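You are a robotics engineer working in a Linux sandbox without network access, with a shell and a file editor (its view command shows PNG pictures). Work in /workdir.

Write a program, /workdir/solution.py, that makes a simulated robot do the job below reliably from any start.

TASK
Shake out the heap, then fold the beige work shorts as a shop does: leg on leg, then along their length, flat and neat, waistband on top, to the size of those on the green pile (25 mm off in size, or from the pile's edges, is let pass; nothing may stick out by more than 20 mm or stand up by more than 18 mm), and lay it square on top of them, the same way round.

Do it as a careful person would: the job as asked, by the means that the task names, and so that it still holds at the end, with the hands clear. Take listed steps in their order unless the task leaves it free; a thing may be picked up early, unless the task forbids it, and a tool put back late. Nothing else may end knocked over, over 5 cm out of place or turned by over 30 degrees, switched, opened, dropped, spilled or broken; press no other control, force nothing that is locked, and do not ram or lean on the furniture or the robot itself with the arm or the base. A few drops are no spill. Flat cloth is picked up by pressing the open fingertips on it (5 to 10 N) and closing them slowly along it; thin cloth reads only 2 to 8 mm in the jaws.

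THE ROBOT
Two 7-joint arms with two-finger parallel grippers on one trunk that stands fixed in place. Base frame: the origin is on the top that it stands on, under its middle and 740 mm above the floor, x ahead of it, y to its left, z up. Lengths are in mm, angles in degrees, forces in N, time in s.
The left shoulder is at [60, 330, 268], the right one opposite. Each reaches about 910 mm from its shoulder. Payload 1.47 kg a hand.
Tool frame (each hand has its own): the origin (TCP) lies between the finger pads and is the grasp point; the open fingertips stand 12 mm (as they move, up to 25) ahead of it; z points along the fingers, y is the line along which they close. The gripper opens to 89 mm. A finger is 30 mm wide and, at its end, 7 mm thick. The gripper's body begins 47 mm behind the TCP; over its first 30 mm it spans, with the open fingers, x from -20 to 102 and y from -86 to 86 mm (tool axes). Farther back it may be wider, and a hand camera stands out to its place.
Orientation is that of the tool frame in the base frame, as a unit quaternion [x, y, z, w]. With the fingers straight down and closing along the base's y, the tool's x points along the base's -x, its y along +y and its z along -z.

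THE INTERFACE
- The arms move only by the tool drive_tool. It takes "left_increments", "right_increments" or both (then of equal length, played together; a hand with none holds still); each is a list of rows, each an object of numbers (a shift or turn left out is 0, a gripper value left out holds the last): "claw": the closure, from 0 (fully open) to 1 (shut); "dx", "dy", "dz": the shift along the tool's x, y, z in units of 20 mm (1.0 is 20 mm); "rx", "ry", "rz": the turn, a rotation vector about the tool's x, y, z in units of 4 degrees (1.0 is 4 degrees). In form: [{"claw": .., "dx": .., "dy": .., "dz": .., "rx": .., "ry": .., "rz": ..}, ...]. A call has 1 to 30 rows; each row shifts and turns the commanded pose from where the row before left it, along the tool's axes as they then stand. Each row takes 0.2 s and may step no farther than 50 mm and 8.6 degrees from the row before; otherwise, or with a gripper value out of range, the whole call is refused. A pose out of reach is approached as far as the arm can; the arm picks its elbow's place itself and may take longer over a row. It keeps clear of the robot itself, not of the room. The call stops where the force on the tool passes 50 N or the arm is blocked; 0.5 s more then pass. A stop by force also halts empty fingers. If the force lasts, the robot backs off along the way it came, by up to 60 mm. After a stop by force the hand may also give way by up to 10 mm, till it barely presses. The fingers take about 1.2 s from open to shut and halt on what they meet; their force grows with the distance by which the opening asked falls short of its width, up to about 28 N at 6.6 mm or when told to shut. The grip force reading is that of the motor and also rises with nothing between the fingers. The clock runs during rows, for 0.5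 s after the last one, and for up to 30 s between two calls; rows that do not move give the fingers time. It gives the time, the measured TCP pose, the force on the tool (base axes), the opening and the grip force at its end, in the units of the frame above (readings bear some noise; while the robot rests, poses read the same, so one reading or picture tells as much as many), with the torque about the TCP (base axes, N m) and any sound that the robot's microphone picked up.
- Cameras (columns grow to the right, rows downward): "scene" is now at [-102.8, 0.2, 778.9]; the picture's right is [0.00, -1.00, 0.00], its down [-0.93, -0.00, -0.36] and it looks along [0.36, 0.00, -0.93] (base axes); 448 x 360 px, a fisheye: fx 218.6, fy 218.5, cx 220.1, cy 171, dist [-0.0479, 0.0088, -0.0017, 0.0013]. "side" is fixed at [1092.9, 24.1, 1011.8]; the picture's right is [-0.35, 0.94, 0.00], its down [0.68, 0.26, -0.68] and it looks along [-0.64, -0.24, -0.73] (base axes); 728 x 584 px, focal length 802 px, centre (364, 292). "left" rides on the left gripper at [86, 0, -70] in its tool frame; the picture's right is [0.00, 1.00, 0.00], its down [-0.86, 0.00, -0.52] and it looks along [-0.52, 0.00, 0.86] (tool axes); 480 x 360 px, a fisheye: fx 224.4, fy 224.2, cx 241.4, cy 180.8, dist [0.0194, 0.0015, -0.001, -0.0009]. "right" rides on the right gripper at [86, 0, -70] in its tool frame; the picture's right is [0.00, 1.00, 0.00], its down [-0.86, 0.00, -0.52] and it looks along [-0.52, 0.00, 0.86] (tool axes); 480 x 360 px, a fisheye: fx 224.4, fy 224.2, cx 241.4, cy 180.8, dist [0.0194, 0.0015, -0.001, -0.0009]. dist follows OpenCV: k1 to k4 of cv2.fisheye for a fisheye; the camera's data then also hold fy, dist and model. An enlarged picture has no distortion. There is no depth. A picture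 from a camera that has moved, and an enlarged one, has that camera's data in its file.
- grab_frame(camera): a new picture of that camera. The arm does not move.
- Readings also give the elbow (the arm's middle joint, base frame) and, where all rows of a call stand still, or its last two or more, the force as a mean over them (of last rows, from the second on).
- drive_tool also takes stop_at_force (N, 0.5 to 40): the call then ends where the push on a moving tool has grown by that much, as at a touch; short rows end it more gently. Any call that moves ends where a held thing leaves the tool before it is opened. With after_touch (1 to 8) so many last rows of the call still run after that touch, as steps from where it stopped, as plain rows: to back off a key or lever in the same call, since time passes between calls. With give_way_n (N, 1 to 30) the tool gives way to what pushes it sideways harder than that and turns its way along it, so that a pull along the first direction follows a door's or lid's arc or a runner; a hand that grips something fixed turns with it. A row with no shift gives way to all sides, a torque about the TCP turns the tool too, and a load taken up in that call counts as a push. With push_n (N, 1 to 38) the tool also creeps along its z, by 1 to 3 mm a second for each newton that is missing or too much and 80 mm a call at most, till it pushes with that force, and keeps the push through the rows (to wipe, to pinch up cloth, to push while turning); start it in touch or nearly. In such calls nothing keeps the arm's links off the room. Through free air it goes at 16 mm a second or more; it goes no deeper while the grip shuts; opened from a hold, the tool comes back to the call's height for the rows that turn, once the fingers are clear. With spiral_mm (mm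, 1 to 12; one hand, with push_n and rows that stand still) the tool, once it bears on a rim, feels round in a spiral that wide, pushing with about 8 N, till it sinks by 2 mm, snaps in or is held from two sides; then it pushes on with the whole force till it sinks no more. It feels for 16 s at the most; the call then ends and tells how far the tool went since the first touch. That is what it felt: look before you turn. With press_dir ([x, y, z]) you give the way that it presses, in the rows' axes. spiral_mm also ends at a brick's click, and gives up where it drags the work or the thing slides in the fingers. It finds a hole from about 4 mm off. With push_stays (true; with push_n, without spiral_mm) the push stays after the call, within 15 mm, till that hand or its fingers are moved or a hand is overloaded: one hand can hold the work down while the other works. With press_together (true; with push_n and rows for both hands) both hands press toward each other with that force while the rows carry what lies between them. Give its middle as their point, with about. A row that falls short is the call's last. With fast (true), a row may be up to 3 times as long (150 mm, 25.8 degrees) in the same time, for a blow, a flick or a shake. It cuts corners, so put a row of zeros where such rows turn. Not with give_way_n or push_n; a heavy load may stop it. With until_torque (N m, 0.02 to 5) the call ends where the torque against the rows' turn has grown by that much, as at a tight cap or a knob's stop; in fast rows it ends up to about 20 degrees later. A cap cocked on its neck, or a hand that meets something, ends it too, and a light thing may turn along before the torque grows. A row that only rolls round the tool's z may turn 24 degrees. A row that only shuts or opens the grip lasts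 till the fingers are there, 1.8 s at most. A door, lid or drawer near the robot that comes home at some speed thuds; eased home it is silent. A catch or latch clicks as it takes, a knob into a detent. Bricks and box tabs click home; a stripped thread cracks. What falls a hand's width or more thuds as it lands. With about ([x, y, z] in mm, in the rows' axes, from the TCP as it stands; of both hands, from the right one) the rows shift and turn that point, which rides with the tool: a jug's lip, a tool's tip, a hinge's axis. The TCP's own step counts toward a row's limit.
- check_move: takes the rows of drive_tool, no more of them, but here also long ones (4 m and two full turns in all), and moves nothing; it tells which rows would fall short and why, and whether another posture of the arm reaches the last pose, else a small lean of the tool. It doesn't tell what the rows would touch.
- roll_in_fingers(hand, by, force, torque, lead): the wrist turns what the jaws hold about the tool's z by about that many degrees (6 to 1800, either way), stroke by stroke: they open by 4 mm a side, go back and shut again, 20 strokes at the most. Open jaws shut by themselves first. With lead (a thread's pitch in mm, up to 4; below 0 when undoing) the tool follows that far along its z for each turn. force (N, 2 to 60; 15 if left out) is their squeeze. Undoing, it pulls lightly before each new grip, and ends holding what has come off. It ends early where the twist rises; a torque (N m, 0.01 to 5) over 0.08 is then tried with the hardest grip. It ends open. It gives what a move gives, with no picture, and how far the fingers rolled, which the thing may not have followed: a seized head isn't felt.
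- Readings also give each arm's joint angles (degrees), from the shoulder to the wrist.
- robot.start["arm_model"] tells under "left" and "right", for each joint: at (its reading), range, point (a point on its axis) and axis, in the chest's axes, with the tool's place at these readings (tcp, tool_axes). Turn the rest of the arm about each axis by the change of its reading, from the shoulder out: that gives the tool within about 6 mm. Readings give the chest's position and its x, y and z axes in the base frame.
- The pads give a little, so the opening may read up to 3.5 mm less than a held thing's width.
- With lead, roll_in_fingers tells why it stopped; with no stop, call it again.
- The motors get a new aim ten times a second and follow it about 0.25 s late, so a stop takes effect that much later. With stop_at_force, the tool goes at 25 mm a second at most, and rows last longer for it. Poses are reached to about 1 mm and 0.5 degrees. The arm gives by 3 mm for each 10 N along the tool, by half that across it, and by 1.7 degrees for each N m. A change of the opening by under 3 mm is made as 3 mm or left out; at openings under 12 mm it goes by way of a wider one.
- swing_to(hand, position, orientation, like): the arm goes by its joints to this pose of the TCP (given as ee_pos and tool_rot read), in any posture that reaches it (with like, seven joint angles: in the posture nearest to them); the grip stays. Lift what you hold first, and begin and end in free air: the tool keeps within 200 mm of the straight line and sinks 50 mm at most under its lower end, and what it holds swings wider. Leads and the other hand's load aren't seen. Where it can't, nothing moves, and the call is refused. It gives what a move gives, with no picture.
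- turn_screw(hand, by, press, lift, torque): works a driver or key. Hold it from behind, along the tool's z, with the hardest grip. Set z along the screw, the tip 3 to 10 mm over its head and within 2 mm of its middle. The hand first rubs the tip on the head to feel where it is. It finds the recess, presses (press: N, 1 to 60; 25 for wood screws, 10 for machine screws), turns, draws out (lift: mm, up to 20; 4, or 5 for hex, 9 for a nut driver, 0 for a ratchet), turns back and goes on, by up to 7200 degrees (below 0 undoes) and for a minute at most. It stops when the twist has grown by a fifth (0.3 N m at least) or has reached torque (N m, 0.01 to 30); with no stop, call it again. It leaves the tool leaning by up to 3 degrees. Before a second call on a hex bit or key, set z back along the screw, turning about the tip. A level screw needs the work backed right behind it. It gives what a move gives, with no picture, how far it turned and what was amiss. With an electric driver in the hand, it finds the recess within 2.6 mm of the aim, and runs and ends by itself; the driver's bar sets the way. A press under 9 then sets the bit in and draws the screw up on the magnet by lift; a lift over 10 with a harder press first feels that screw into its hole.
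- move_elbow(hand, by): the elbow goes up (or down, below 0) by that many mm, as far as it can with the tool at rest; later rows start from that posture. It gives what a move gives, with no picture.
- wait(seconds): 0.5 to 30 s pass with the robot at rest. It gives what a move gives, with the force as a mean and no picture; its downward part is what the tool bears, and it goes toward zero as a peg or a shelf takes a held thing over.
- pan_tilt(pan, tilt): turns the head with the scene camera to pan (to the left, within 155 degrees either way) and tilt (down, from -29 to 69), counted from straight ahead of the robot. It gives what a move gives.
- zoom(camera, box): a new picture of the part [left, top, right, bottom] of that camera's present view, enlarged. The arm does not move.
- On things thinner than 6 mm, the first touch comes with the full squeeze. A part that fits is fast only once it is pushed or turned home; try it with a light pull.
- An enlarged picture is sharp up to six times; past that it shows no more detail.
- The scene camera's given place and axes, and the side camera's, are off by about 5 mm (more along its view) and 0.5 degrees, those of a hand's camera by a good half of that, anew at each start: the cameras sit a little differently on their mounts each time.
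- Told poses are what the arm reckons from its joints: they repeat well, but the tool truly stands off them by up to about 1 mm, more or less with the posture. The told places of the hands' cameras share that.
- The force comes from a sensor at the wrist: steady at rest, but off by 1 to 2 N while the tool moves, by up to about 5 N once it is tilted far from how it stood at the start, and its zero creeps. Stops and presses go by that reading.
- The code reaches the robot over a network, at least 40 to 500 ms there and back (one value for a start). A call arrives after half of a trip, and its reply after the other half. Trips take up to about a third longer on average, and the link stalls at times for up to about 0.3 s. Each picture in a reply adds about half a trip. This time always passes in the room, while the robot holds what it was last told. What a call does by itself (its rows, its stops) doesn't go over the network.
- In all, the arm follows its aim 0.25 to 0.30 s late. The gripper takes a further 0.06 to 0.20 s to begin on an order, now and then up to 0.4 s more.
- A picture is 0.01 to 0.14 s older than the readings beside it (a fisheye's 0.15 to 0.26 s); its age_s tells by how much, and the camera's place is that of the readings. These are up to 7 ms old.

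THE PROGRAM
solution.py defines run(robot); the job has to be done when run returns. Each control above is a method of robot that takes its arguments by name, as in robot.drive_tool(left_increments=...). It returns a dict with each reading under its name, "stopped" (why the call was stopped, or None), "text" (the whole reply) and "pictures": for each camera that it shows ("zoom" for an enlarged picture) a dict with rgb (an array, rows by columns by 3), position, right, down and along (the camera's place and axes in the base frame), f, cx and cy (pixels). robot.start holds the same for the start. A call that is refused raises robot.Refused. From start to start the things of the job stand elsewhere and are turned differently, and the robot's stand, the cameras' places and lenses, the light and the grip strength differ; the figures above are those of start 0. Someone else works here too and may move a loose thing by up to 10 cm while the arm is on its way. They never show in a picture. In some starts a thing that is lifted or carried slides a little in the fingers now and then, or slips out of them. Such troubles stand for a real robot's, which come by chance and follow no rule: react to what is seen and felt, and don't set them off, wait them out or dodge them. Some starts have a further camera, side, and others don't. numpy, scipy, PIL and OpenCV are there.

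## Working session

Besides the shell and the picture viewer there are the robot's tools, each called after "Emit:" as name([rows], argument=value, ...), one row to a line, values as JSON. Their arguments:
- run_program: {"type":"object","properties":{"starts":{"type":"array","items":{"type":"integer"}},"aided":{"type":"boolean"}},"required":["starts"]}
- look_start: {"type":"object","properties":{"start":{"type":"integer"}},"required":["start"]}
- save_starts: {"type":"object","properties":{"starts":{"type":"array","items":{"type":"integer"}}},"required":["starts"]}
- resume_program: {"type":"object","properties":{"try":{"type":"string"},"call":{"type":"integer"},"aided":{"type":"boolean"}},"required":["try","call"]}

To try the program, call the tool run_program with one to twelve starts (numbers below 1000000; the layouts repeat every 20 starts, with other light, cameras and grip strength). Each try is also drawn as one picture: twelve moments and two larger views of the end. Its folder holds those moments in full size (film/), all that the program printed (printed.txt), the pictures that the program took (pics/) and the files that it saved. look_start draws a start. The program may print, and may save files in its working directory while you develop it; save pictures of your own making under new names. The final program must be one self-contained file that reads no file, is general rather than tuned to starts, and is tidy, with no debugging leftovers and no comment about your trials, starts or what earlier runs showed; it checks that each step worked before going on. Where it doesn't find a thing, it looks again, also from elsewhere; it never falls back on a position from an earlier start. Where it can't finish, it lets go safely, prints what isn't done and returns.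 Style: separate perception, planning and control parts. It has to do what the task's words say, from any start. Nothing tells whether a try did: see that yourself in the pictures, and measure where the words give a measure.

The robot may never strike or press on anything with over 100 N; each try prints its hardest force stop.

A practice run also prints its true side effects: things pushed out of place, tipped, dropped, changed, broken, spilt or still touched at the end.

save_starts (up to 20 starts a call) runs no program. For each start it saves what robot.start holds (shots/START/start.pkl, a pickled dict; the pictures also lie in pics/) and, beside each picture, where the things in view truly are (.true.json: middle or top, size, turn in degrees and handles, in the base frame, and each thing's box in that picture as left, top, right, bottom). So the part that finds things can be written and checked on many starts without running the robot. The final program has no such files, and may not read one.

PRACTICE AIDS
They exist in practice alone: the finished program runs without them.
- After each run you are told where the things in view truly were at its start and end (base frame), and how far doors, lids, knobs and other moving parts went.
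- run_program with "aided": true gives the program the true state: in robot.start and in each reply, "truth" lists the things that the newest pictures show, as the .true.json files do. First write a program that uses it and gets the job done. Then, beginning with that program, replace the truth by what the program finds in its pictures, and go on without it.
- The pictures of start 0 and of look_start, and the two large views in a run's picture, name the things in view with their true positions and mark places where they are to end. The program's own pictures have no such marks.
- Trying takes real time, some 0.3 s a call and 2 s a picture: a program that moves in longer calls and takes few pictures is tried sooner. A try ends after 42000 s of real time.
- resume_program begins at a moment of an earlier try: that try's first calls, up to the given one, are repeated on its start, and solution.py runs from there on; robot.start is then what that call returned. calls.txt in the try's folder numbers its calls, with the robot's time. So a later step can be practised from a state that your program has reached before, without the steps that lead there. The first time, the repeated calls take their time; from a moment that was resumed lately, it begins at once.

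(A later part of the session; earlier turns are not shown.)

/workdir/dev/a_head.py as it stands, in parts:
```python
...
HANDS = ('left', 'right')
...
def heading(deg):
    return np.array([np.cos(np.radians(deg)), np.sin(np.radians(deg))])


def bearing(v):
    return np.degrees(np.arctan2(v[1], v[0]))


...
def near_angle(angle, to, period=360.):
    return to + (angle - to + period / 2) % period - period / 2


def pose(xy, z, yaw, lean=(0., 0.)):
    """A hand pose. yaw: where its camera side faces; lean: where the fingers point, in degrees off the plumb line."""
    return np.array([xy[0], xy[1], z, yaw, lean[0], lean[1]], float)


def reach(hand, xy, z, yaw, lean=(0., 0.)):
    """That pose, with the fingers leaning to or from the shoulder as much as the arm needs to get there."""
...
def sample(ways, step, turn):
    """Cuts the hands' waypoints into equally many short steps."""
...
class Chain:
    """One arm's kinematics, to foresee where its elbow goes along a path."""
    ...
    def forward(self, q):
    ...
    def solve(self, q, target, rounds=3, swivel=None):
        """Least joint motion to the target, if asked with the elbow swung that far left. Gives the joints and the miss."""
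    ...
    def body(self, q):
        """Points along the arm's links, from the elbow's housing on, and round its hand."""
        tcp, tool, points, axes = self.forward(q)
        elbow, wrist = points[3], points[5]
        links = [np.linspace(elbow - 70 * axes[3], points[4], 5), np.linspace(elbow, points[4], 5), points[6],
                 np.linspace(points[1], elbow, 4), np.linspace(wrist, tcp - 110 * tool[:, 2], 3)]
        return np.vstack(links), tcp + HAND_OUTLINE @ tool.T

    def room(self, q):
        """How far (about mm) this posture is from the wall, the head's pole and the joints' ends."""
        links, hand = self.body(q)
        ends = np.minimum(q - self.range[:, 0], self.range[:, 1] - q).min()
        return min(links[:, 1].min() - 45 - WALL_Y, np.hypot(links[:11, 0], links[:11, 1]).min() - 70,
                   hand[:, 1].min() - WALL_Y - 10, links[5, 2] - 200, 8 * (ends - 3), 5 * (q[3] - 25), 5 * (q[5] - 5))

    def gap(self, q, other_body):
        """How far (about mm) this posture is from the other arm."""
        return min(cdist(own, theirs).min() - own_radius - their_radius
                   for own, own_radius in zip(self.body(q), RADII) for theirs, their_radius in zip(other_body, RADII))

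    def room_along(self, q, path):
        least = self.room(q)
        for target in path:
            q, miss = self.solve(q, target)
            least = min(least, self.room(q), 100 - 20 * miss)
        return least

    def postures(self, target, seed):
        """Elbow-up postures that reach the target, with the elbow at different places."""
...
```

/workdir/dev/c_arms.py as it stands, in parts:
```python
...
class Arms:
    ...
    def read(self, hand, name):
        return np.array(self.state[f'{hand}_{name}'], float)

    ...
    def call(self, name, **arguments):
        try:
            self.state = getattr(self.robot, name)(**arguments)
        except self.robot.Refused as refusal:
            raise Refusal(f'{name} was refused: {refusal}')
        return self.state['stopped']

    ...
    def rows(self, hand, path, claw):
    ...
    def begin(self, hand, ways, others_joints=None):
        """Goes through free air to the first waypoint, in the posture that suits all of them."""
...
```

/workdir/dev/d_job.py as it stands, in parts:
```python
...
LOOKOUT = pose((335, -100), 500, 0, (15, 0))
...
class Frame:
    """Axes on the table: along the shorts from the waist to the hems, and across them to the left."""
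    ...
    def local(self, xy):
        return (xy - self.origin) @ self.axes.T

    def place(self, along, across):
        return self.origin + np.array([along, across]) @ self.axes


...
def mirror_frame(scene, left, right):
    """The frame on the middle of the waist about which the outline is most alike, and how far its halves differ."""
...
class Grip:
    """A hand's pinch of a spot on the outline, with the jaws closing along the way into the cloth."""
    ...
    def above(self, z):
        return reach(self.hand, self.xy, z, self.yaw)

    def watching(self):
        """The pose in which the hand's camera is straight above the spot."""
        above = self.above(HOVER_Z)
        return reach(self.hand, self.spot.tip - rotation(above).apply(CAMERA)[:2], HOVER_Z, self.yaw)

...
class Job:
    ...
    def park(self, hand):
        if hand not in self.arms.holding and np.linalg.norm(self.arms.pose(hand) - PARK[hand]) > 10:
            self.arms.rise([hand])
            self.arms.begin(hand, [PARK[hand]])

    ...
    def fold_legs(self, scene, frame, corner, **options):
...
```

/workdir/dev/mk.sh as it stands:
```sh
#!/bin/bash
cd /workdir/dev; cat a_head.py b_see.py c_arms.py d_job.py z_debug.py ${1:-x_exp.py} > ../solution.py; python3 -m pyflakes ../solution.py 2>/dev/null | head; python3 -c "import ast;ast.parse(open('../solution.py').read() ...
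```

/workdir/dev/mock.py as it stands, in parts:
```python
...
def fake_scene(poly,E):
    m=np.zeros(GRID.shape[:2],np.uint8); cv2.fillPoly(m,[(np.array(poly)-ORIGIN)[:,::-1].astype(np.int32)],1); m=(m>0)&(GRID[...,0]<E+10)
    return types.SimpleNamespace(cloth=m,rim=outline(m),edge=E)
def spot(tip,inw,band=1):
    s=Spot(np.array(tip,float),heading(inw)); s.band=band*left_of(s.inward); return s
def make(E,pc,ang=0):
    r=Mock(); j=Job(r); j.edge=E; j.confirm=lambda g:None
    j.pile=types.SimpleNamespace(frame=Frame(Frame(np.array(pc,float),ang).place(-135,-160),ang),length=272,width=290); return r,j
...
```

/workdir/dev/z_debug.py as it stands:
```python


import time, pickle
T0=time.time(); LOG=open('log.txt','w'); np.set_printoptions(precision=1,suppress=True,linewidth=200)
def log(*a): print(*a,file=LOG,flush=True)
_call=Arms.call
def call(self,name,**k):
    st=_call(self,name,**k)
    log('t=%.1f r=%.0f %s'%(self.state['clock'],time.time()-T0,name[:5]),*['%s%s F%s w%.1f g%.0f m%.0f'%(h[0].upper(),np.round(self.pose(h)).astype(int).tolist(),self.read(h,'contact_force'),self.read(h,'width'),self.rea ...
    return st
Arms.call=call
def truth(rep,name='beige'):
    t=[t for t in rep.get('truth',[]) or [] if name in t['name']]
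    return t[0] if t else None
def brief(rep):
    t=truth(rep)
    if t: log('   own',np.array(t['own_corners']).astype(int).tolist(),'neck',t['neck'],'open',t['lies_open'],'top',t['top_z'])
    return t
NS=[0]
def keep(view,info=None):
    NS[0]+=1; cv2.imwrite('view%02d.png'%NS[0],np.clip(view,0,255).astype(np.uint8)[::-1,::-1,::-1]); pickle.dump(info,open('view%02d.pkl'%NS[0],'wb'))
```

View /workdir/tmp/m.png

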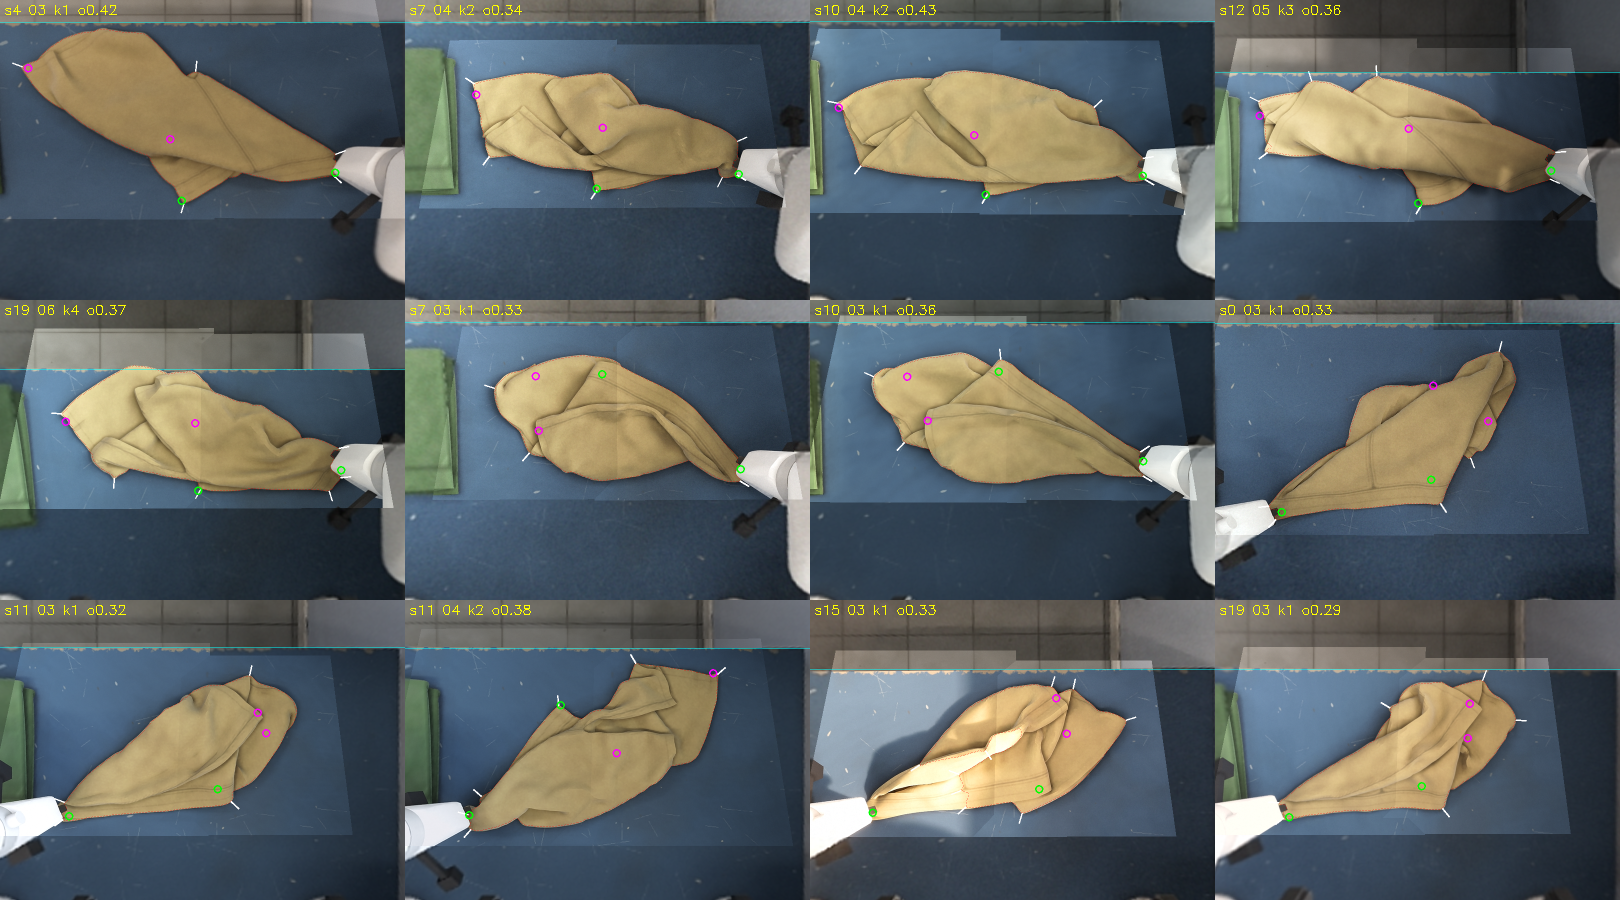

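```bash
cd /workdir; tail -18 runs/017_start4/calls.txt | cut -c1-260; ls runs/017_start4/film runs/017_start4/pics | head -40; for s in 1 7 10; do grep -n 'zoom' runs/017_start$s/calls.txt | tail -4 | cut -c1-100;  tail -12 runs/017_start$s/calls.txt | cut -c1-60; done
```

```text
74 142.5 s zoom
75 143.2 s zoom
76 144.5 s zoom
77 145.2 s zoom
78 148.8 s swing_to
79 153.4 s swing_to
80 155.3 s drive_tool
81 155.7 s grab_frame
82 156.5 s zoom
83 157.5 s grab_frame
84 158.2 s zoom
85 160.3 s drive_tool
86 161.7 s drive_tool
87 164.6 s drive_tool
88 165.9 s drive_tool
89 169.0 s drive_tool
90 170.8 s drive_tool
91 172.2 s drive_tool
runs/017_start4/film:
00_0s.png
01_10s.png
02_31s.png
03_42s.png
04_57s.png
05_69s.png
06_80s.png
07_102s.png
08_120s.png
09_134s.png
10_158s.png
11_172s.png

runs/017_start4/pics:
000_left.json
000_left.png
000_right.json
000_right.png
000_scene.json
000_scene.png
000_side.json
000_side.png
007_right.json
007_right.png
008_zoom.json
008_zoom.png
009_zoom.json
009_zoom.png
010_zoom.json
010_zoom.png
011_zoom.json
011_zoom.png
012_zoom.json
012_zoom.png
013_zoom.json
013_zoom.png
015_zoom.json
015_zoom.png
016_zoom.json
75:75 144.9 s zoom
76:76 145.6 s zoom
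81:81 155.4 s zoom
83:83 157.2 s zoom
81 155.4 s zoom
82 156.5 s grab_frame
83 157.2 s zoom
84 159.5 s drive_tool
85 160.9 s drive_tool
86 163.9 s drive_tool
87 165.1 s drive_tool
88 172.6 s drive_tool
89 174.5 s drive_tool
90 176.5 s drive_tool
91 178.5 s drive_tool
92 180.1 s drive_tool
88:88 128.1 s zoom
89:89 128.8 s zoom
90:90 128.9 s zoom
100:100 147.2 s zoom
89 128.8 s zoom
90 128.9 s zoom
91 132.1 s swing_to
92 134.9 s swing_to
93 137.1 s drive_tool
94 139.6 s drive_tool
95 140.4 s drive_tool
96 143.4 s swing_to
97 145.4 s swing_to
98 147.1 s drive_tool
99 147.1 s grab_frame
100 147.2 s zoom
92:92 164.1 s zoom
93:93 164.8 s zoom
98:98 175.5 s zoom
100:100 177.1 s zoom
96 174.4 s drive_tool
97 174.8 s grab_frame
98 175.5 s zoom
99 176.4 s grab_frame
100 177.1 s zoom
101 180.2 s drive_tool
102 181.5 s drive_tool
103 184.5 s drive_tool
104 186.5 s drive_tool
105 189.7 s drive_tool
106 191.5 s drive_tool
107 192.7 s drive_tool
```

View /workdir/runs/017_start4/film.png

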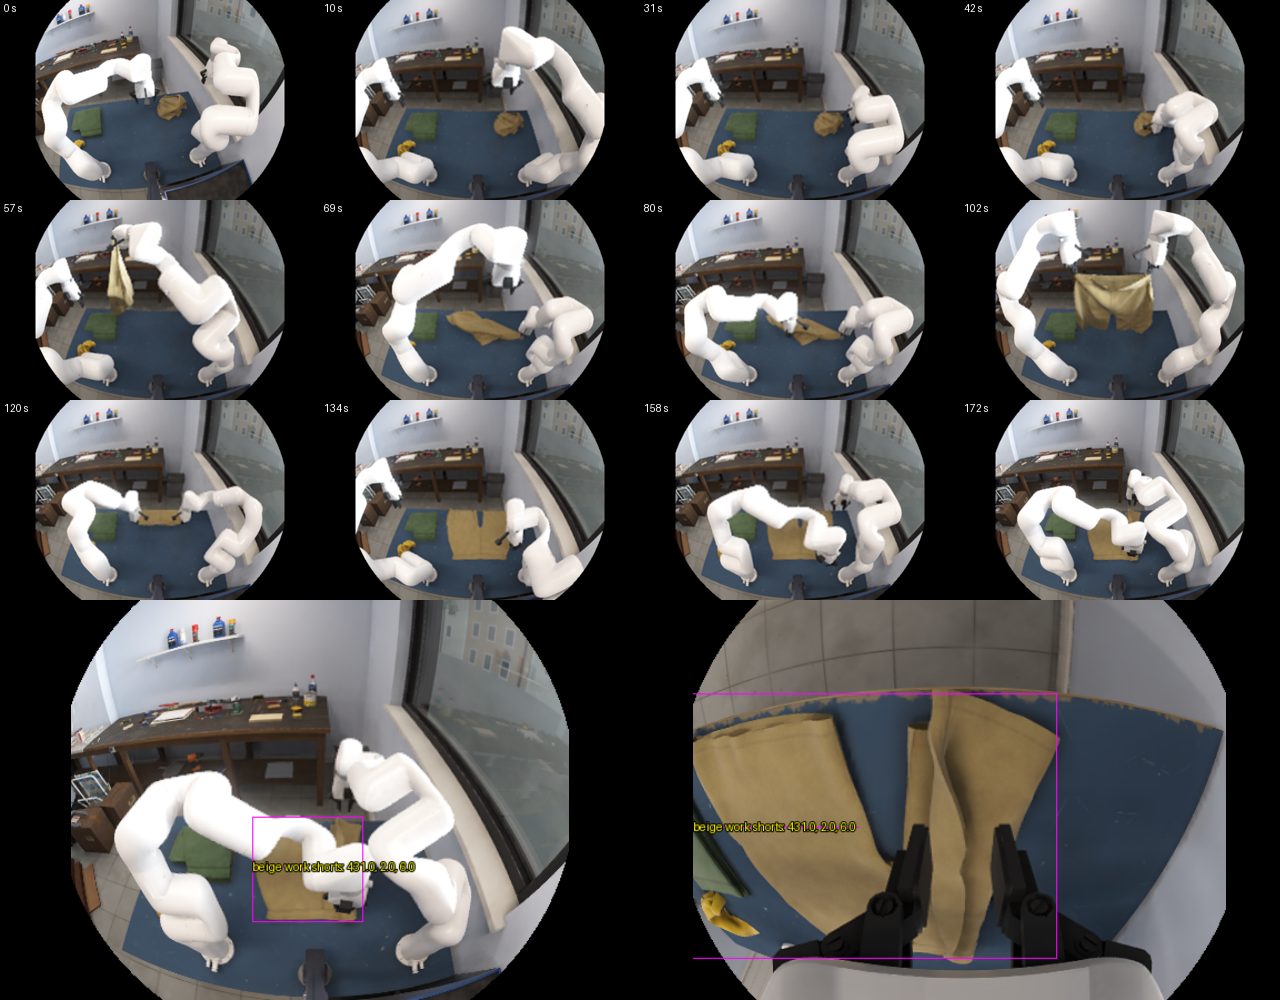

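```bash
cd /workdir; cat > tmp/k5.py <<'E'
exec(open('/workdir/dev/mock.py').read())
r,j=make(677,(486,466),8); a=j.arms
a.begin('right',[LOOKOUT])
x,c=199,-20; half=[(0,190),(130,240),(440,292),(466,20),(277,0)]
sc=fake_scene([(x+p,c+b) for p,b in half]+[(x+p,c-b) for p,b in half[::-1]],677); fr,miss=mirror_frame(sc,np.array([x,c+183]),np.array([x,c-183]))
note=r.note
def n():
    note(); b={h:r.ch[h].body(r.q[h]) for h in HANDS}; F={h:r.ch[h].forward(r.q[h]) for h in HANDS}
    print(F['left'][0],F['right'][0],'gap',round(r.ch['left'].gap(r.q['left'],b['right'])),'elbows',F['left'][2][3],F['right'][2][3],r.q['left'],r.q['right'])
r.note=n
j.fold_legs(sc,fr,spot((197,-202),42))
E
python3 tmp/k5.py | awk 'NR<5 || NR%2==0'
```

```text
[330. 470. 400.] [ 534. -295.  180.] gap 392 elbows [-36. 280. 545.] [ 130. -255.  547.] [-27. -31.   0. 117.   0.  94. -27.] [-103.  -15.  104.  120.   18.   58.    1.]
[ 139. -138.  180.] [ 534. -295.  180.] gap 79 elbows [205. 270. 521.] [ 130. -255.  547.] [  3.  30.  86. 119. -33.  64.  57.] [-103.  -15.  104.  120.   18.   58.    1.]
[ 139. -138.  180.] [ 534. -295.  180.] gap 79 elbows [205. 270. 521.] [ 130. -255.  547.] [  3.  30.  86. 119. -33.  64.  57.] [-103.  -15.  104.  120.   18.   58.    1.]
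[ 161. -157.  150.] [ 563. -296.  150.] gap 63 elbows [217. 248. 508.] [ 167. -227.  526.] [ 11.  33.  76. 116. -37.  61.  56.] [-117.  -24.  116.  115.   26.   57.   -5.]
[ 205. -195.   90.] [ 621. -298.   90.] gap 51 elbows [244. 205. 466.] [ 234. -204.  475.] [ 22.  43.  62. 107. -45.  59.  55.] [-133.  -39.  128.  103.   37.   56.  -11.]
[ 205. -195.   40.] [ 621. -298.   40.] gap 65 elbows [253. 190. 446.] [ 251. -198.  455.] [ 25.  47.  57. 107. -49.  54.  58.] [-136.  -44.  132.  104.   41.   51.  -13.]
[ 205. -195.   40.] [ 621. -298.   40.] gap 65 elbows [253. 190. 446.] [ 251. -198.  455.] [ 25.  47.  57. 107. -49.  54.  58.] [-136.  -44.  132.  104.   41.   51.  -13.]
[ 205. -195.   40.] [ 621. -298.   40.] gap 65 elbows [253. 190. 446.] [ 251. -198.  455.] [ 25.  47.  57. 107. -49.  54.  58.] [-136.  -44.  132.  104.   41.   51.  -13.]
[ 205. -195.   48.] [ 621. -298.   48.] gap 62 elbows [252. 193. 450.] [ 248. -199.  458.] [ 25.  46.  58. 107. -49.  55.  57.] [-135.  -43.  131.  104.   41.   52.  -13.]
[ 205. -179.   74.] [ 621. -274.   74.] gap 64 elbows [240. 211. 473.] [ 235. -196.  468.] [ 21.  41.  60. 111. -44.  55.  67.] [-132.  -41.  130.  103.   38.   55.  -11.]
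[ 205. -156.   96.] [ 621. -237.   96.] gap 71 elbows [227. 235. 496.] [ 223. -190.  475.] [ 16.  35.  64. 116. -39.  54.  72.] [-128.  -39.  129.  101.   36.   57.   -8.]
[ 205. -124.  115.] [ 621. -186.  115.] gap 74 elbows [204. 264. 520.] [ 213. -181.  475.] [  6.  27.  70. 123. -33.  52.  76.] [-125.  -39.  129.   97.   34.   60.   -3.]
[205. -92. 126.] [ 621. -136.  126.] gap 82 elbows [174. 291. 540.] [ 209. -170.  470.] [ -6.  20.  80. 130. -26.  50.  77.] [-122.  -40.  130.   93.   34.   63.    1.]
[205. -64. 133.] [621. -91. 133.] gap 90 elbows [150. 314. 551.] [ 209. -160.  461.] [-25.  16.  96. 135. -21.  49.  78.] [-121.  -42.  131.   87.   34.   66.    5.]
[205. -35. 135.] [621. -44. 135.] gap 95 elbows [157. 347. 549.] [ 214. -149.  447.] [-40.  20. 110. 140. -25.  50.  85.] [-121.  -46.  133.   80.   34.   69.    9.]
[205.  -5. 135.] [621.   4. 135.] gap 93 elbows [165. 380. 542.] [ 220. -138.  430.] [-50.  26. 117. 145. -30.  52.  92.] [-121.  -50.  135.   72.   35.   71.   13.]
[205.  24. 133.] [621.  51. 133.] gap 94 elbows [166. 413. 533.] [ 231. -129.  407.] [-57.  31. 122. 150. -33.  53.  98.] [-123.  -55.  137.   63.   35.   74.   17.]
[205.  51. 126.] [621.  95. 126.] gap 96 elbows [162. 441. 525.] [ 224. -119.  400.] [-64.  35. 125. 154. -36.  54. 104.] [-120.  -56.  138.   62.   37.   67.   18.]
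[205.  82. 115.] [621. 144. 115.] gap 100 elbows [151. 470. 515.] [ 217. -107.  388.] [-71.  40. 128. 160. -38.  54. 109.] [-118.  -58.  139.   62.   40.   59.   19.]
[205. 112.  96.] [621. 194.  96.] gap 98 elbows [138. 484. 511.] [211. -95. 371.] [-77.  41. 128. 164. -40.  54. 114.] [-116.  -62.  142.   61.   43.   48.   18.]
[205. 134.  74.] [621. 228.  74.] gap 83 elbows [133. 470. 520.] [208. -86. 353.] [-78.  37. 125. 165. -39.  52. 118.] [-115.  -65.  144.   61.   47.   37.   16.]
[205. 144.  49.] [621. 246.  49.] gap 75 elbows [133. 438. 535.] [210. -81. 334.] [-76.  30. 120. 166. -37.  47. 123.] [-116.  -68.  147.   60.   50.   29.   12.]
[205. 147.  36.] [621. 250.  36.] gap 72 elbows [133. 416. 543.] [211. -80. 326.] [-74.  25. 117. 166. -35.  43. 125.] [-116.  -70.  149.   59.   51.   26.   10.]
[205. 147. 110.] [621. 250. 110.] gap 63 elbows [125. 493. 508.] [200. -86. 366.] [-81.  42. 131. 162. -33.  64. 127.] [-114.  -62.  146.   63.   49.   31.   12.]
[205. 147. 183.] [621. 250. 183.] gap 57 elbows [121. 521. 488.] [192. -95. 394.] [-82.  50. 140. 154. -27.  80. 127.] [-112.  -57.  142.   62.   46.   37.   15.]
```

```bash
cd /workdir; cat > tmp/k6.py <<'E'
exec(open('/workdir/dev/mock.py').read())
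ch={h:Chain(h,S) for h in HANDS}
def traj(h,q,path):
    out=[q]; least=ch[h].room(q)
    for t in path:
        q,m=ch[h].solve(q,t); out.append(q); least=min(least,ch[h].room(q),100-20*m)
    return out,least
for E,x,c in ((677,200,-15),(576,200,-15),(670,238,-65)):
  for lean in (0,15):
    fr=Frame(np.array([x,c]),0); ways={}
    for h,sp in (('left',spot((x,c-190),42)),('right',spot((min(x+420,E-30),c-290),90))):
        g=Grip(h,sp); s,r=fr.local(g.xy)*[1,-1]; turn=near_angle(-2*(bearing(sp.inward)-90),0)
        ways[h]=np.array([g.watching(),g.above(90),g.above(40)]+[reach(h,fr.place(s,-r*heading(a)[0]),36+100*np.sin(np.radians(a)),g.yaw+turn*a/180,(0,-lean*np.sin(np.radians(a))*(h=='left'))) for a in range(15,181,15)])
        ways[h]=np.vstack([ways[h],reach(h,ways[h][-1][:2],120,ways[h][-1][3])])
    P=sample(ways,60,15); print(E,x,c,lean)
    T={h:[(seed,*traj(h,q,P[h])) for seed in ((h,) if h=='left' else ('right','stretched')) for q in ch[h].postures(ways[h][0],seed)] for h in HANDS}
    print('    left rooms',[round(t[2]) for t in T['left']])
    for sr,tr,rr in T['right']:
        if rr<0: continue
        B=[ch['right'].body(q) for q in tr]
        print('  ',sr,tr[0],round(rr),[round(min(ch['left'].gap(q,b) for q,b in zip(tl,B))) for _,tl,rl in T['left']])
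E
python3 tmp/k6.py
```

```text
677 200 -15 0
    left rooms [-422, -490, -629, -747, 29, 44, 60, -113, 78]
   right [-116.   -8.  117.  120.    9.   56.   -4.] 75 [33, 34, 35, 37, 47, 54, 55, 55, 56]
   right [-104.  -15.  103.  120.   18.   58.  -10.] 73 [25, 27, 28, 30, 40, 47, 48, 48, 49]
   right [-101.  -22.   97.  119.   26.   60.  -16.] 79 [18, 20, 21, 22, 33, 40, 41, 42, 42]
   right [-99. -30.  93. 119.  33.  64. -22.] 79 [7, 8, 9, 11, 21, 29, 30, 31, 31]
   right [-99. -37.  90. 118.  40.  68. -26.] 79 [-7, -6, -5, -3, 7, 16, 17, 16, 16]
   right [-100.  -44.   88.  117.   47.   72.  -31.] 79 [-22, -20, -20, -18, -8, -8, -8, -9, -9]
   right [-100.  -51.   85.  116.   53.   77.  -34.] 79 [-36, -35, -34, -34, -36, -38, -39, -40, -41]
   stretched [  3.   4.  -0. 121.   0.  56.   3.] 39 [75, 75, 75, 75, 75, 75, 75, 75, 75]
   stretched [ 64.   8. -63. 120.   9.  56.  -4.] 75 [33, 34, 35, 37, 47, 54, 55, 55, 56]
   stretched [ 76.  15. -77. 120.  18.  58. -10.] 73 [25, 27, 28, 30, 40, 47, 48, 48, 49]
   stretched [ 80.  22. -83. 119.  26.  60. -16.] 79 [18, 20, 21, 22, 33, 40, 41, 42, 42]
   stretched [ 81.  30. -87. 119.  33.  64. -22.] 79 [7, 8, 9, 11, 21, 29, 30, 31, 31]
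677 200 -15 15
    left rooms [-851, -991, -1234, -583, 29, 44, -255, 74, 80]
   right [-116.   -8.  117.  120.    9.   56.   -4.] 75 [33, 34, 35, 37, 47, 54, 55, 55, 56]
   right [-104.  -15.  103.  120.   18.   58.  -10.] 73 [25, 27, 28, 30, 40, 47, 48, 48, 49]
   right [-101.  -22.   97.  119.   26.   60.  -16.] 79 [18, 20, 21, 22, 33, 40, 41, 42, 42]
   right [-99. -30.  93. 119.  33.  64. -22.] 79 [7, 8, 9, 11, 21, 29, 30, 31, 31]
   right [-99. -37.  90. 118.  40.  68. -26.] 79 [-7, -6, -5, -3, 7, 16, 17, 16, 16]
   right [-100.  -44.   88.  117.   47.   72.  -31.] 79 [-22, -20, -20, -18, -8, -8, -8, -9, -9]
   right [-100.  -51.   85.  116.   53.   77.  -34.] 79 [-36, -35, -34, -34, -36, -38, -39, -40, -41]
   stretched [  3.   4.  -0. 121.   0.  56.   3.] 39 [75, 75, 75, 75, 75, 75, 75, 75, 75]
   stretched [ 64.   8. -63. 120.   9.  56.  -4.] 75 [33, 34, 35, 37, 47, 54, 55, 55, 56]
   stretched [ 76.  15. -77. 120.  18.  58. -10.] 73 [25, 27, 28, 30, 40, 47, 48, 48, 49]
   stretched [ 80.  22. -83. 119.  26.  60. -16.] 79 [18, 20, 21, 22, 33, 40, 41, 42, 42]
   stretched [ 81.  30. -87. 119.  33.  64. -22.] 79 [7, 8, 9, 11, 21, 29, 30, 31, 31]
576 200 -15 0
    left rooms [-422, -490, -629, -747, 29, 44, 60, -113, 78]
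   right [  4. -10.   0. 136.   0.  54.   4.] 35 [75, 75, 75, 75, 75, 75, 75, 75, 75]
   right [-72. -31.  69. 134.  33.  62. -22.] 79 [39, 41, 43, 45, 59, 59, 59, 59, 59]
   right [-77. -38.  72. 133.  39.  66. -28.] 79 [14, 16, 18, 20, 36, 35, 35, 34, 33]
   right [-81. -45.  73. 132.  45.  71. -32.] 79 [-19, -15, -10, -5, 1, 6, 8, 7, 5]
   right [-84. -52.  73. 132.  51.  76. -36.] 65 [-55, -51, -45, -39, -33, -26, -20, -22, -24]
   stretched [  4. -10.   0. 136.   0.  54.   4.] 35 [75, 75, 75, 75, 75, 75, 75, 75, 75]
   stretched [-72. -31.  69. 134.  33.  62. -22.] 79 [39, 41, 43, 45, 59, 59, 59, 59, 59]
576 200 -15 15
    left rooms [-851, -991, -1234, -583, 29, 44, -255, 74, 80]
   right [  4. -10.   0. 136.   0.  54.   4.] 35 [75, 75, 75, 75, 75, 75, 75, 75, 75]
   right [-72. -31.  69. 134.  33.  62. -22.] 79 [39, 41, 43, 45, 59, 59, 59, 59, 59]
   right [-77. -38.  72. 133.  39.  66. -28.] 79 [14, 16, 18, 20, 36, 35, 35, 34, 33]
   right [-81. -45.  73. 132.  45.  71. -32.] 79 [-19, -15, -10, -5, 1, 6, 8, 7, 5]
   right [-84. -52.  73. 132.  51.  76. -36.] 65 [-55, -51, -45, -39, -33, -26, -20, -22, -24]
   stretched [  4. -10.   0. 136.   0.  54.   4.] 35 [75, 75, 75, 75, 75, 75, 75, 75, 75]
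   stretched [-72. -31.  69. 134.  33.  62. -22.] 79 [39, 41, 43, 45, 59, 59, 59, 59, 59]
670 238 -65 0
    left rooms [-57, -48, -34, -9, 29, 49, 69, 80, -307]
   right [-140.  -11.  135.  116.    9.   57.   -9.] 29 [15, 17, 20, 25, 32, 38, 42, 45, 45]
   right [-122.  -17.  115.  116.   18.   59.  -16.] 29 [-6, -4, -1, 4, 11, 18, 22, 25, 27]
   right [-115.  -23.  106.  115.   26.   61.  -22.] 29 [-16, -14, -11, -7, 1, 8, 13, 16, 18]
   right [-112.  -30.  100.  114.   33.   64.  -27.] 29 [-27, -25, -23, -18, -10, -2, 3, 6, 8]
   right [-111.  -37.   95.  114.   40.   68.  -32.] 29 [-41, -39, -36, -31, -23, -14, -9, -5, -3]
   right [-110.  -44.   92.  113.   47.   73.  -36.] 29 [-55, -53, -50, -45, -36, -35, -35, -35, -35]
   right [-111.  -51.   88.  112.   53.   78.  -39.] 29 [-70, -68, -65, -59, -58, -62, -65, -66, -67]
   stretched [ -3.   7.  -0. 116.   0.  56.  -3.] 29 [45, 45, 45, 45, 45, 45, 45, 45, 45]
   stretched [ 40.  11. -46. 116.   9.  57.  -9.] 29 [15, 17, 20, 25, 32, 38, 42, 44, 45]
   stretched [ 58.  17. -65. 116.  18.  59. -16.] 29 [-6, -4, -1, 4, 11, 18, 22, 25, 27]
   stretched [ 65.  23. -74. 115.  26.  61. -22.] 29 [-16, -14, -11, -7, 1, 8, 13, 16, 18]
   stretched [ 68.  30. -80. 114.  33.  64. -27.] 29 [-27, -25, -23, -18, -10, -2, 3, 6, 8]
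670 238 -65 15
    left rooms [-55, -398, -32, -8, 29, 49, 69, -397, 79]
   right [-140.  -11.  135.  116.    9.   57.   -9.] 29 [15, 17, 20, 25, 32, 38, 42, 45, 45]
   right [-122.  -17.  115.  116.   18.   59.  -16.] 29 [-6, -4, -1, 4, 11, 18, 22, 25, 27]
   right [-115.  -23.  106.  115.   26.   61.  -22.] 29 [-16, -14, -11, -7, 1, 8, 13, 16, 18]
   right [-112.  -30.  100.  114.   33.   64.  -27.] 29 [-27, -25, -23, -18, -10, -2, 3, 6, 8]
   right [-111.  -37.   95.  114.   40.   68.  -32.] 29 [-41, -39, -36, -31, -23, -14, -9, -5, -3]
   right [-110.  -44.   92.  113.   47.   73.  -36.] 29 [-55, -53, -50, -45, -36, -35, -35, -35, -35]
   right [-111.  -51.   88.  112.   53.   78.  -39.] 29 [-70, -68, -65, -59, -58, -62, -65, -66, -67]
   stretched [ -3.   7.  -0. 116.   0.  56.  -3.] 29 [45, 45, 45, 45, 45, 45, 45, 45, 45]
   stretched [ 40.  11. -46. 116.   9.  57.  -9.] 29 [15, 17, 20, 25, 32, 38, 42, 44, 45]
   stretched [ 58.  17. -65. 116.  18.  59. -16.] 29 [-6, -4, -1, 4, 11, 18, 22, 25, 27]
   stretched [ 65.  23. -74. 115.  26.  61. -22.] 29 [-16, -14, -11, -7, 1, 8, 13, 16, 18]
   stretched [ 68.  30. -80. 114.  33.  64. -27.] 29 [-27, -25, -23, -18, -10, -2, 3, 6, 8]
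```

```bash
cd /workdir; cat > dev/x_cal.py <<'E'

def run(robot):
    job=Job(robot); a=job.arms; rng=np.random.default_rng(int(robot.start['left_ee_pos'][0])); out=[]
    job.park('left'); job.park('right')
    def drive(h,goal):
        path=sample({h:np.vstack([a.pose(h),goal])},25,8)[h][:30]
        if a.chains[h].room_along(a.read(h,'joint angles'),path)<10: return
        st=a.call('drive_tool',**{h+'_increments':a.rows(h,path,None)})
        short=np.linalg.norm(path[-1][:3]-a.read(h,'ee_pos'))
        out.append((a.read('left','joint angles'),a.read('right','joint angles'),short,a.state['text'][:400])); pickle.dump(out,open('cal.pkl','wb'))
        log('probe',h,short,a.chains['left'].gap(a.read('left','joint angles'),a.chains['right'].body(a.read('right','joint angles'))),a.state['text'][:300].replace('\n',' '))
    for k in range(16):
        try:
            a.stretched={'right'} if k%2 else set()
            if k%4<2:
                R=reach('right',(rng.uniform(520,640),rng.uniform(-300,150)),rng.uniform(170,230),0)
                L0=reach('left',(230,160 if R[1]<0 else 120),200,rng.uniform(-60,30)); L1=reach('left',(rng.uniform(200,280),max(-230,R[1]-250)),rng.uniform(150,220),L0[3])
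            else:
                x=rng.uniform(330,560); y=rng.uniform(-100,50); z=rng.uniform(170,330); ln=rng.uniform(0,25); yaw=rng.choice([0,0,-90,90])
                R=reach('right',(x,y),z,yaw,(0,ln)); L0=reach('left',(x,y+330),z,-yaw,(0,-ln)); L1=reach('left',(x+rng.uniform(-40,40),y+60),z,-yaw,(0,-ln))
            job.park('left'); a.begin('right',[R]); a.begin('left',[L0,L1]); drive('left',L1); drive('left',L0)
        except Setback as e: log('SETBACK',e)
E
dev/mk.sh x_cal.py
```

```text
(no output)
```

Emit:
run_program(starts=[4,5,8,0], aided=false)

```text
start 4: the program ran to its end; ended at 274 s after 90 calls; force stops 3, the hardest at 67 N; side effects: none; picture: runs/018_start4/film.png
truly, at the start (base frame, mm): beige work shorts middle [516.0, -269.0, 30.0], its own corners (two of the hem, then the upper outer ends) [[565.0, -280.0, 1.0], [564.0, -168.0, 1.0], [449.0, -142.0, 4.0], [419.0, -283.0, 3.0]], the middle of its top edge [495.0, -188.0, 1.0], 19% lying open
truly, at the end (base frame, mm): beige work shorts middle [516.0, -269.0, 30.0], its own corners (two of the hem, then the upper outer ends) [[565.0, -280.0, 1.0], [564.0, -168.0, 1.0], [449.0, -142.0, 4.0], [419.0, -283.0, 3.0]], the middle of its top edge [495.0, -188.0, 1.0], 19% lying open; folded green shorts middle [465.0, 500.0, 24.0], turned 97.0 degrees; folded green shorts middle [471.0, 498.0, 8.0], turned 95.0 degrees; duster middle [216.0, 554.0, 19.0], its own corners [[298.0, 500.0, 4.0], [230.0, 561.0, 1.0], [246.0, 603.0, 25.0], [134.0, 445.0, 2.0]], 28% lying open

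start 5: the program ran to its end; ended at 230 s after 90 calls; force stops 3, the hardest at 67 N; side effects: none; picture: runs/018_start5/film.png
truly, at the start (base frame, mm): beige work shorts middle [480.0, -251.0, 30.0], its own corners (two of the hem, then the upper outer ends) [[523.0, -277.0, 1.0], [560.0, -172.0, 1.0], [460.0, -109.0, 4.0], [385.0, -231.0, 3.0]], the middle of its top edge [489.0, -167.0, 1.0], 19% lying open
truly, at the end (base frame, mm): beige work shorts middle [480.0, -251.0, 30.0], its own corners (two of the hem, then the upper outer ends) [[523.0, -277.0, 1.0], [560.0, -172.0, 1.0], [460.0, -109.0, 4.0], [385.0, -231.0, 3.0]], the middle of its top edge [489.0, -167.0, 1.0], 19% lying open; folded green shorts middle [486.0, 466.0, 24.0], turned 90.0 degrees; folded green shorts middle [494.0, 468.0, 8.0], turned 88.0 degrees; duster middle [216.0, 554.0, 19.0], its own corners [[298.0, 500.0, 4.0], [230.0, 561.0, 1.0], [246.0, 603.0, 25.0], [134.0, 445.0, 2.0]], 28% lying open

start 8: the program ran to its end; ended at 253 s after 89 calls; force stops 1, the hardest at 58 N; side effects: none; picture: runs/018_start8/film.png
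truly, at the start (base frame, mm): beige work shorts middle [472.0, -211.0, 30.0], its own corners (two of the hem, then the upper outer ends) [[521.0, -218.0, 1.0], [515.0, -107.0, 1.0], [398.0, -87.0, 4.0], [376.0, -229.0, 3.0]], the middle of its top edge [447.0, -130.0, 1.0], 19% lying open
truly, at the end (base frame, mm): beige work shorts middle [472.0, -211.0, 30.0], its own corners (two of the hem, then the upper outer ends) [[521.0, -218.0, 1.0], [515.0, -107.0, 1.0], [398.0, -87.0, 4.0], [376.0, -229.0, 3.0]], the middle of its top edge [447.0, -130.0, 1.0], 19% lying open; folded green shorts middle [501.0, 414.0, 24.0], turned 93.0 degrees; folded green shorts middle [508.0, 414.0, 8.0], turned 91.0 degrees

start 0: the program ran to its end; ended at 229 s after 90 calls; force stops 1, the hardest at 59 N; side effects: none; picture: runs/018_start0/film.png
truly, at the start (base frame, mm): beige work shorts middle [409.0, -185.0, 30.0], its own corners (two of the hem, then the upper outer ends) [[458.0, -198.0, 1.0], [464.0, -87.0, 1.0], [350.0, -54.0, 4.0], [312.0, -192.0, 3.0]], the middle of its top edge [394.0, -102.0, 1.0], 19% lying open
truly, at the end (base frame, mm): beige work shorts middle [409.0, -185.0, 30.0], its own corners (two of the hem, then the upper outer ends) [[458.0, -198.0, 1.0], [464.0, -87.0, 1.0], [350.0, -54.0, 4.0], [312.0, -192.0, 3.0]], the middle of its top edge [394.0, -102.0, 1.0], 19% lying open; folded green shorts middle [455.0, 492.0, 24.0], turned 93.0 degrees; folded green shorts middle [463.0, 492.0, 8.0], turned 90.0 degrees
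```

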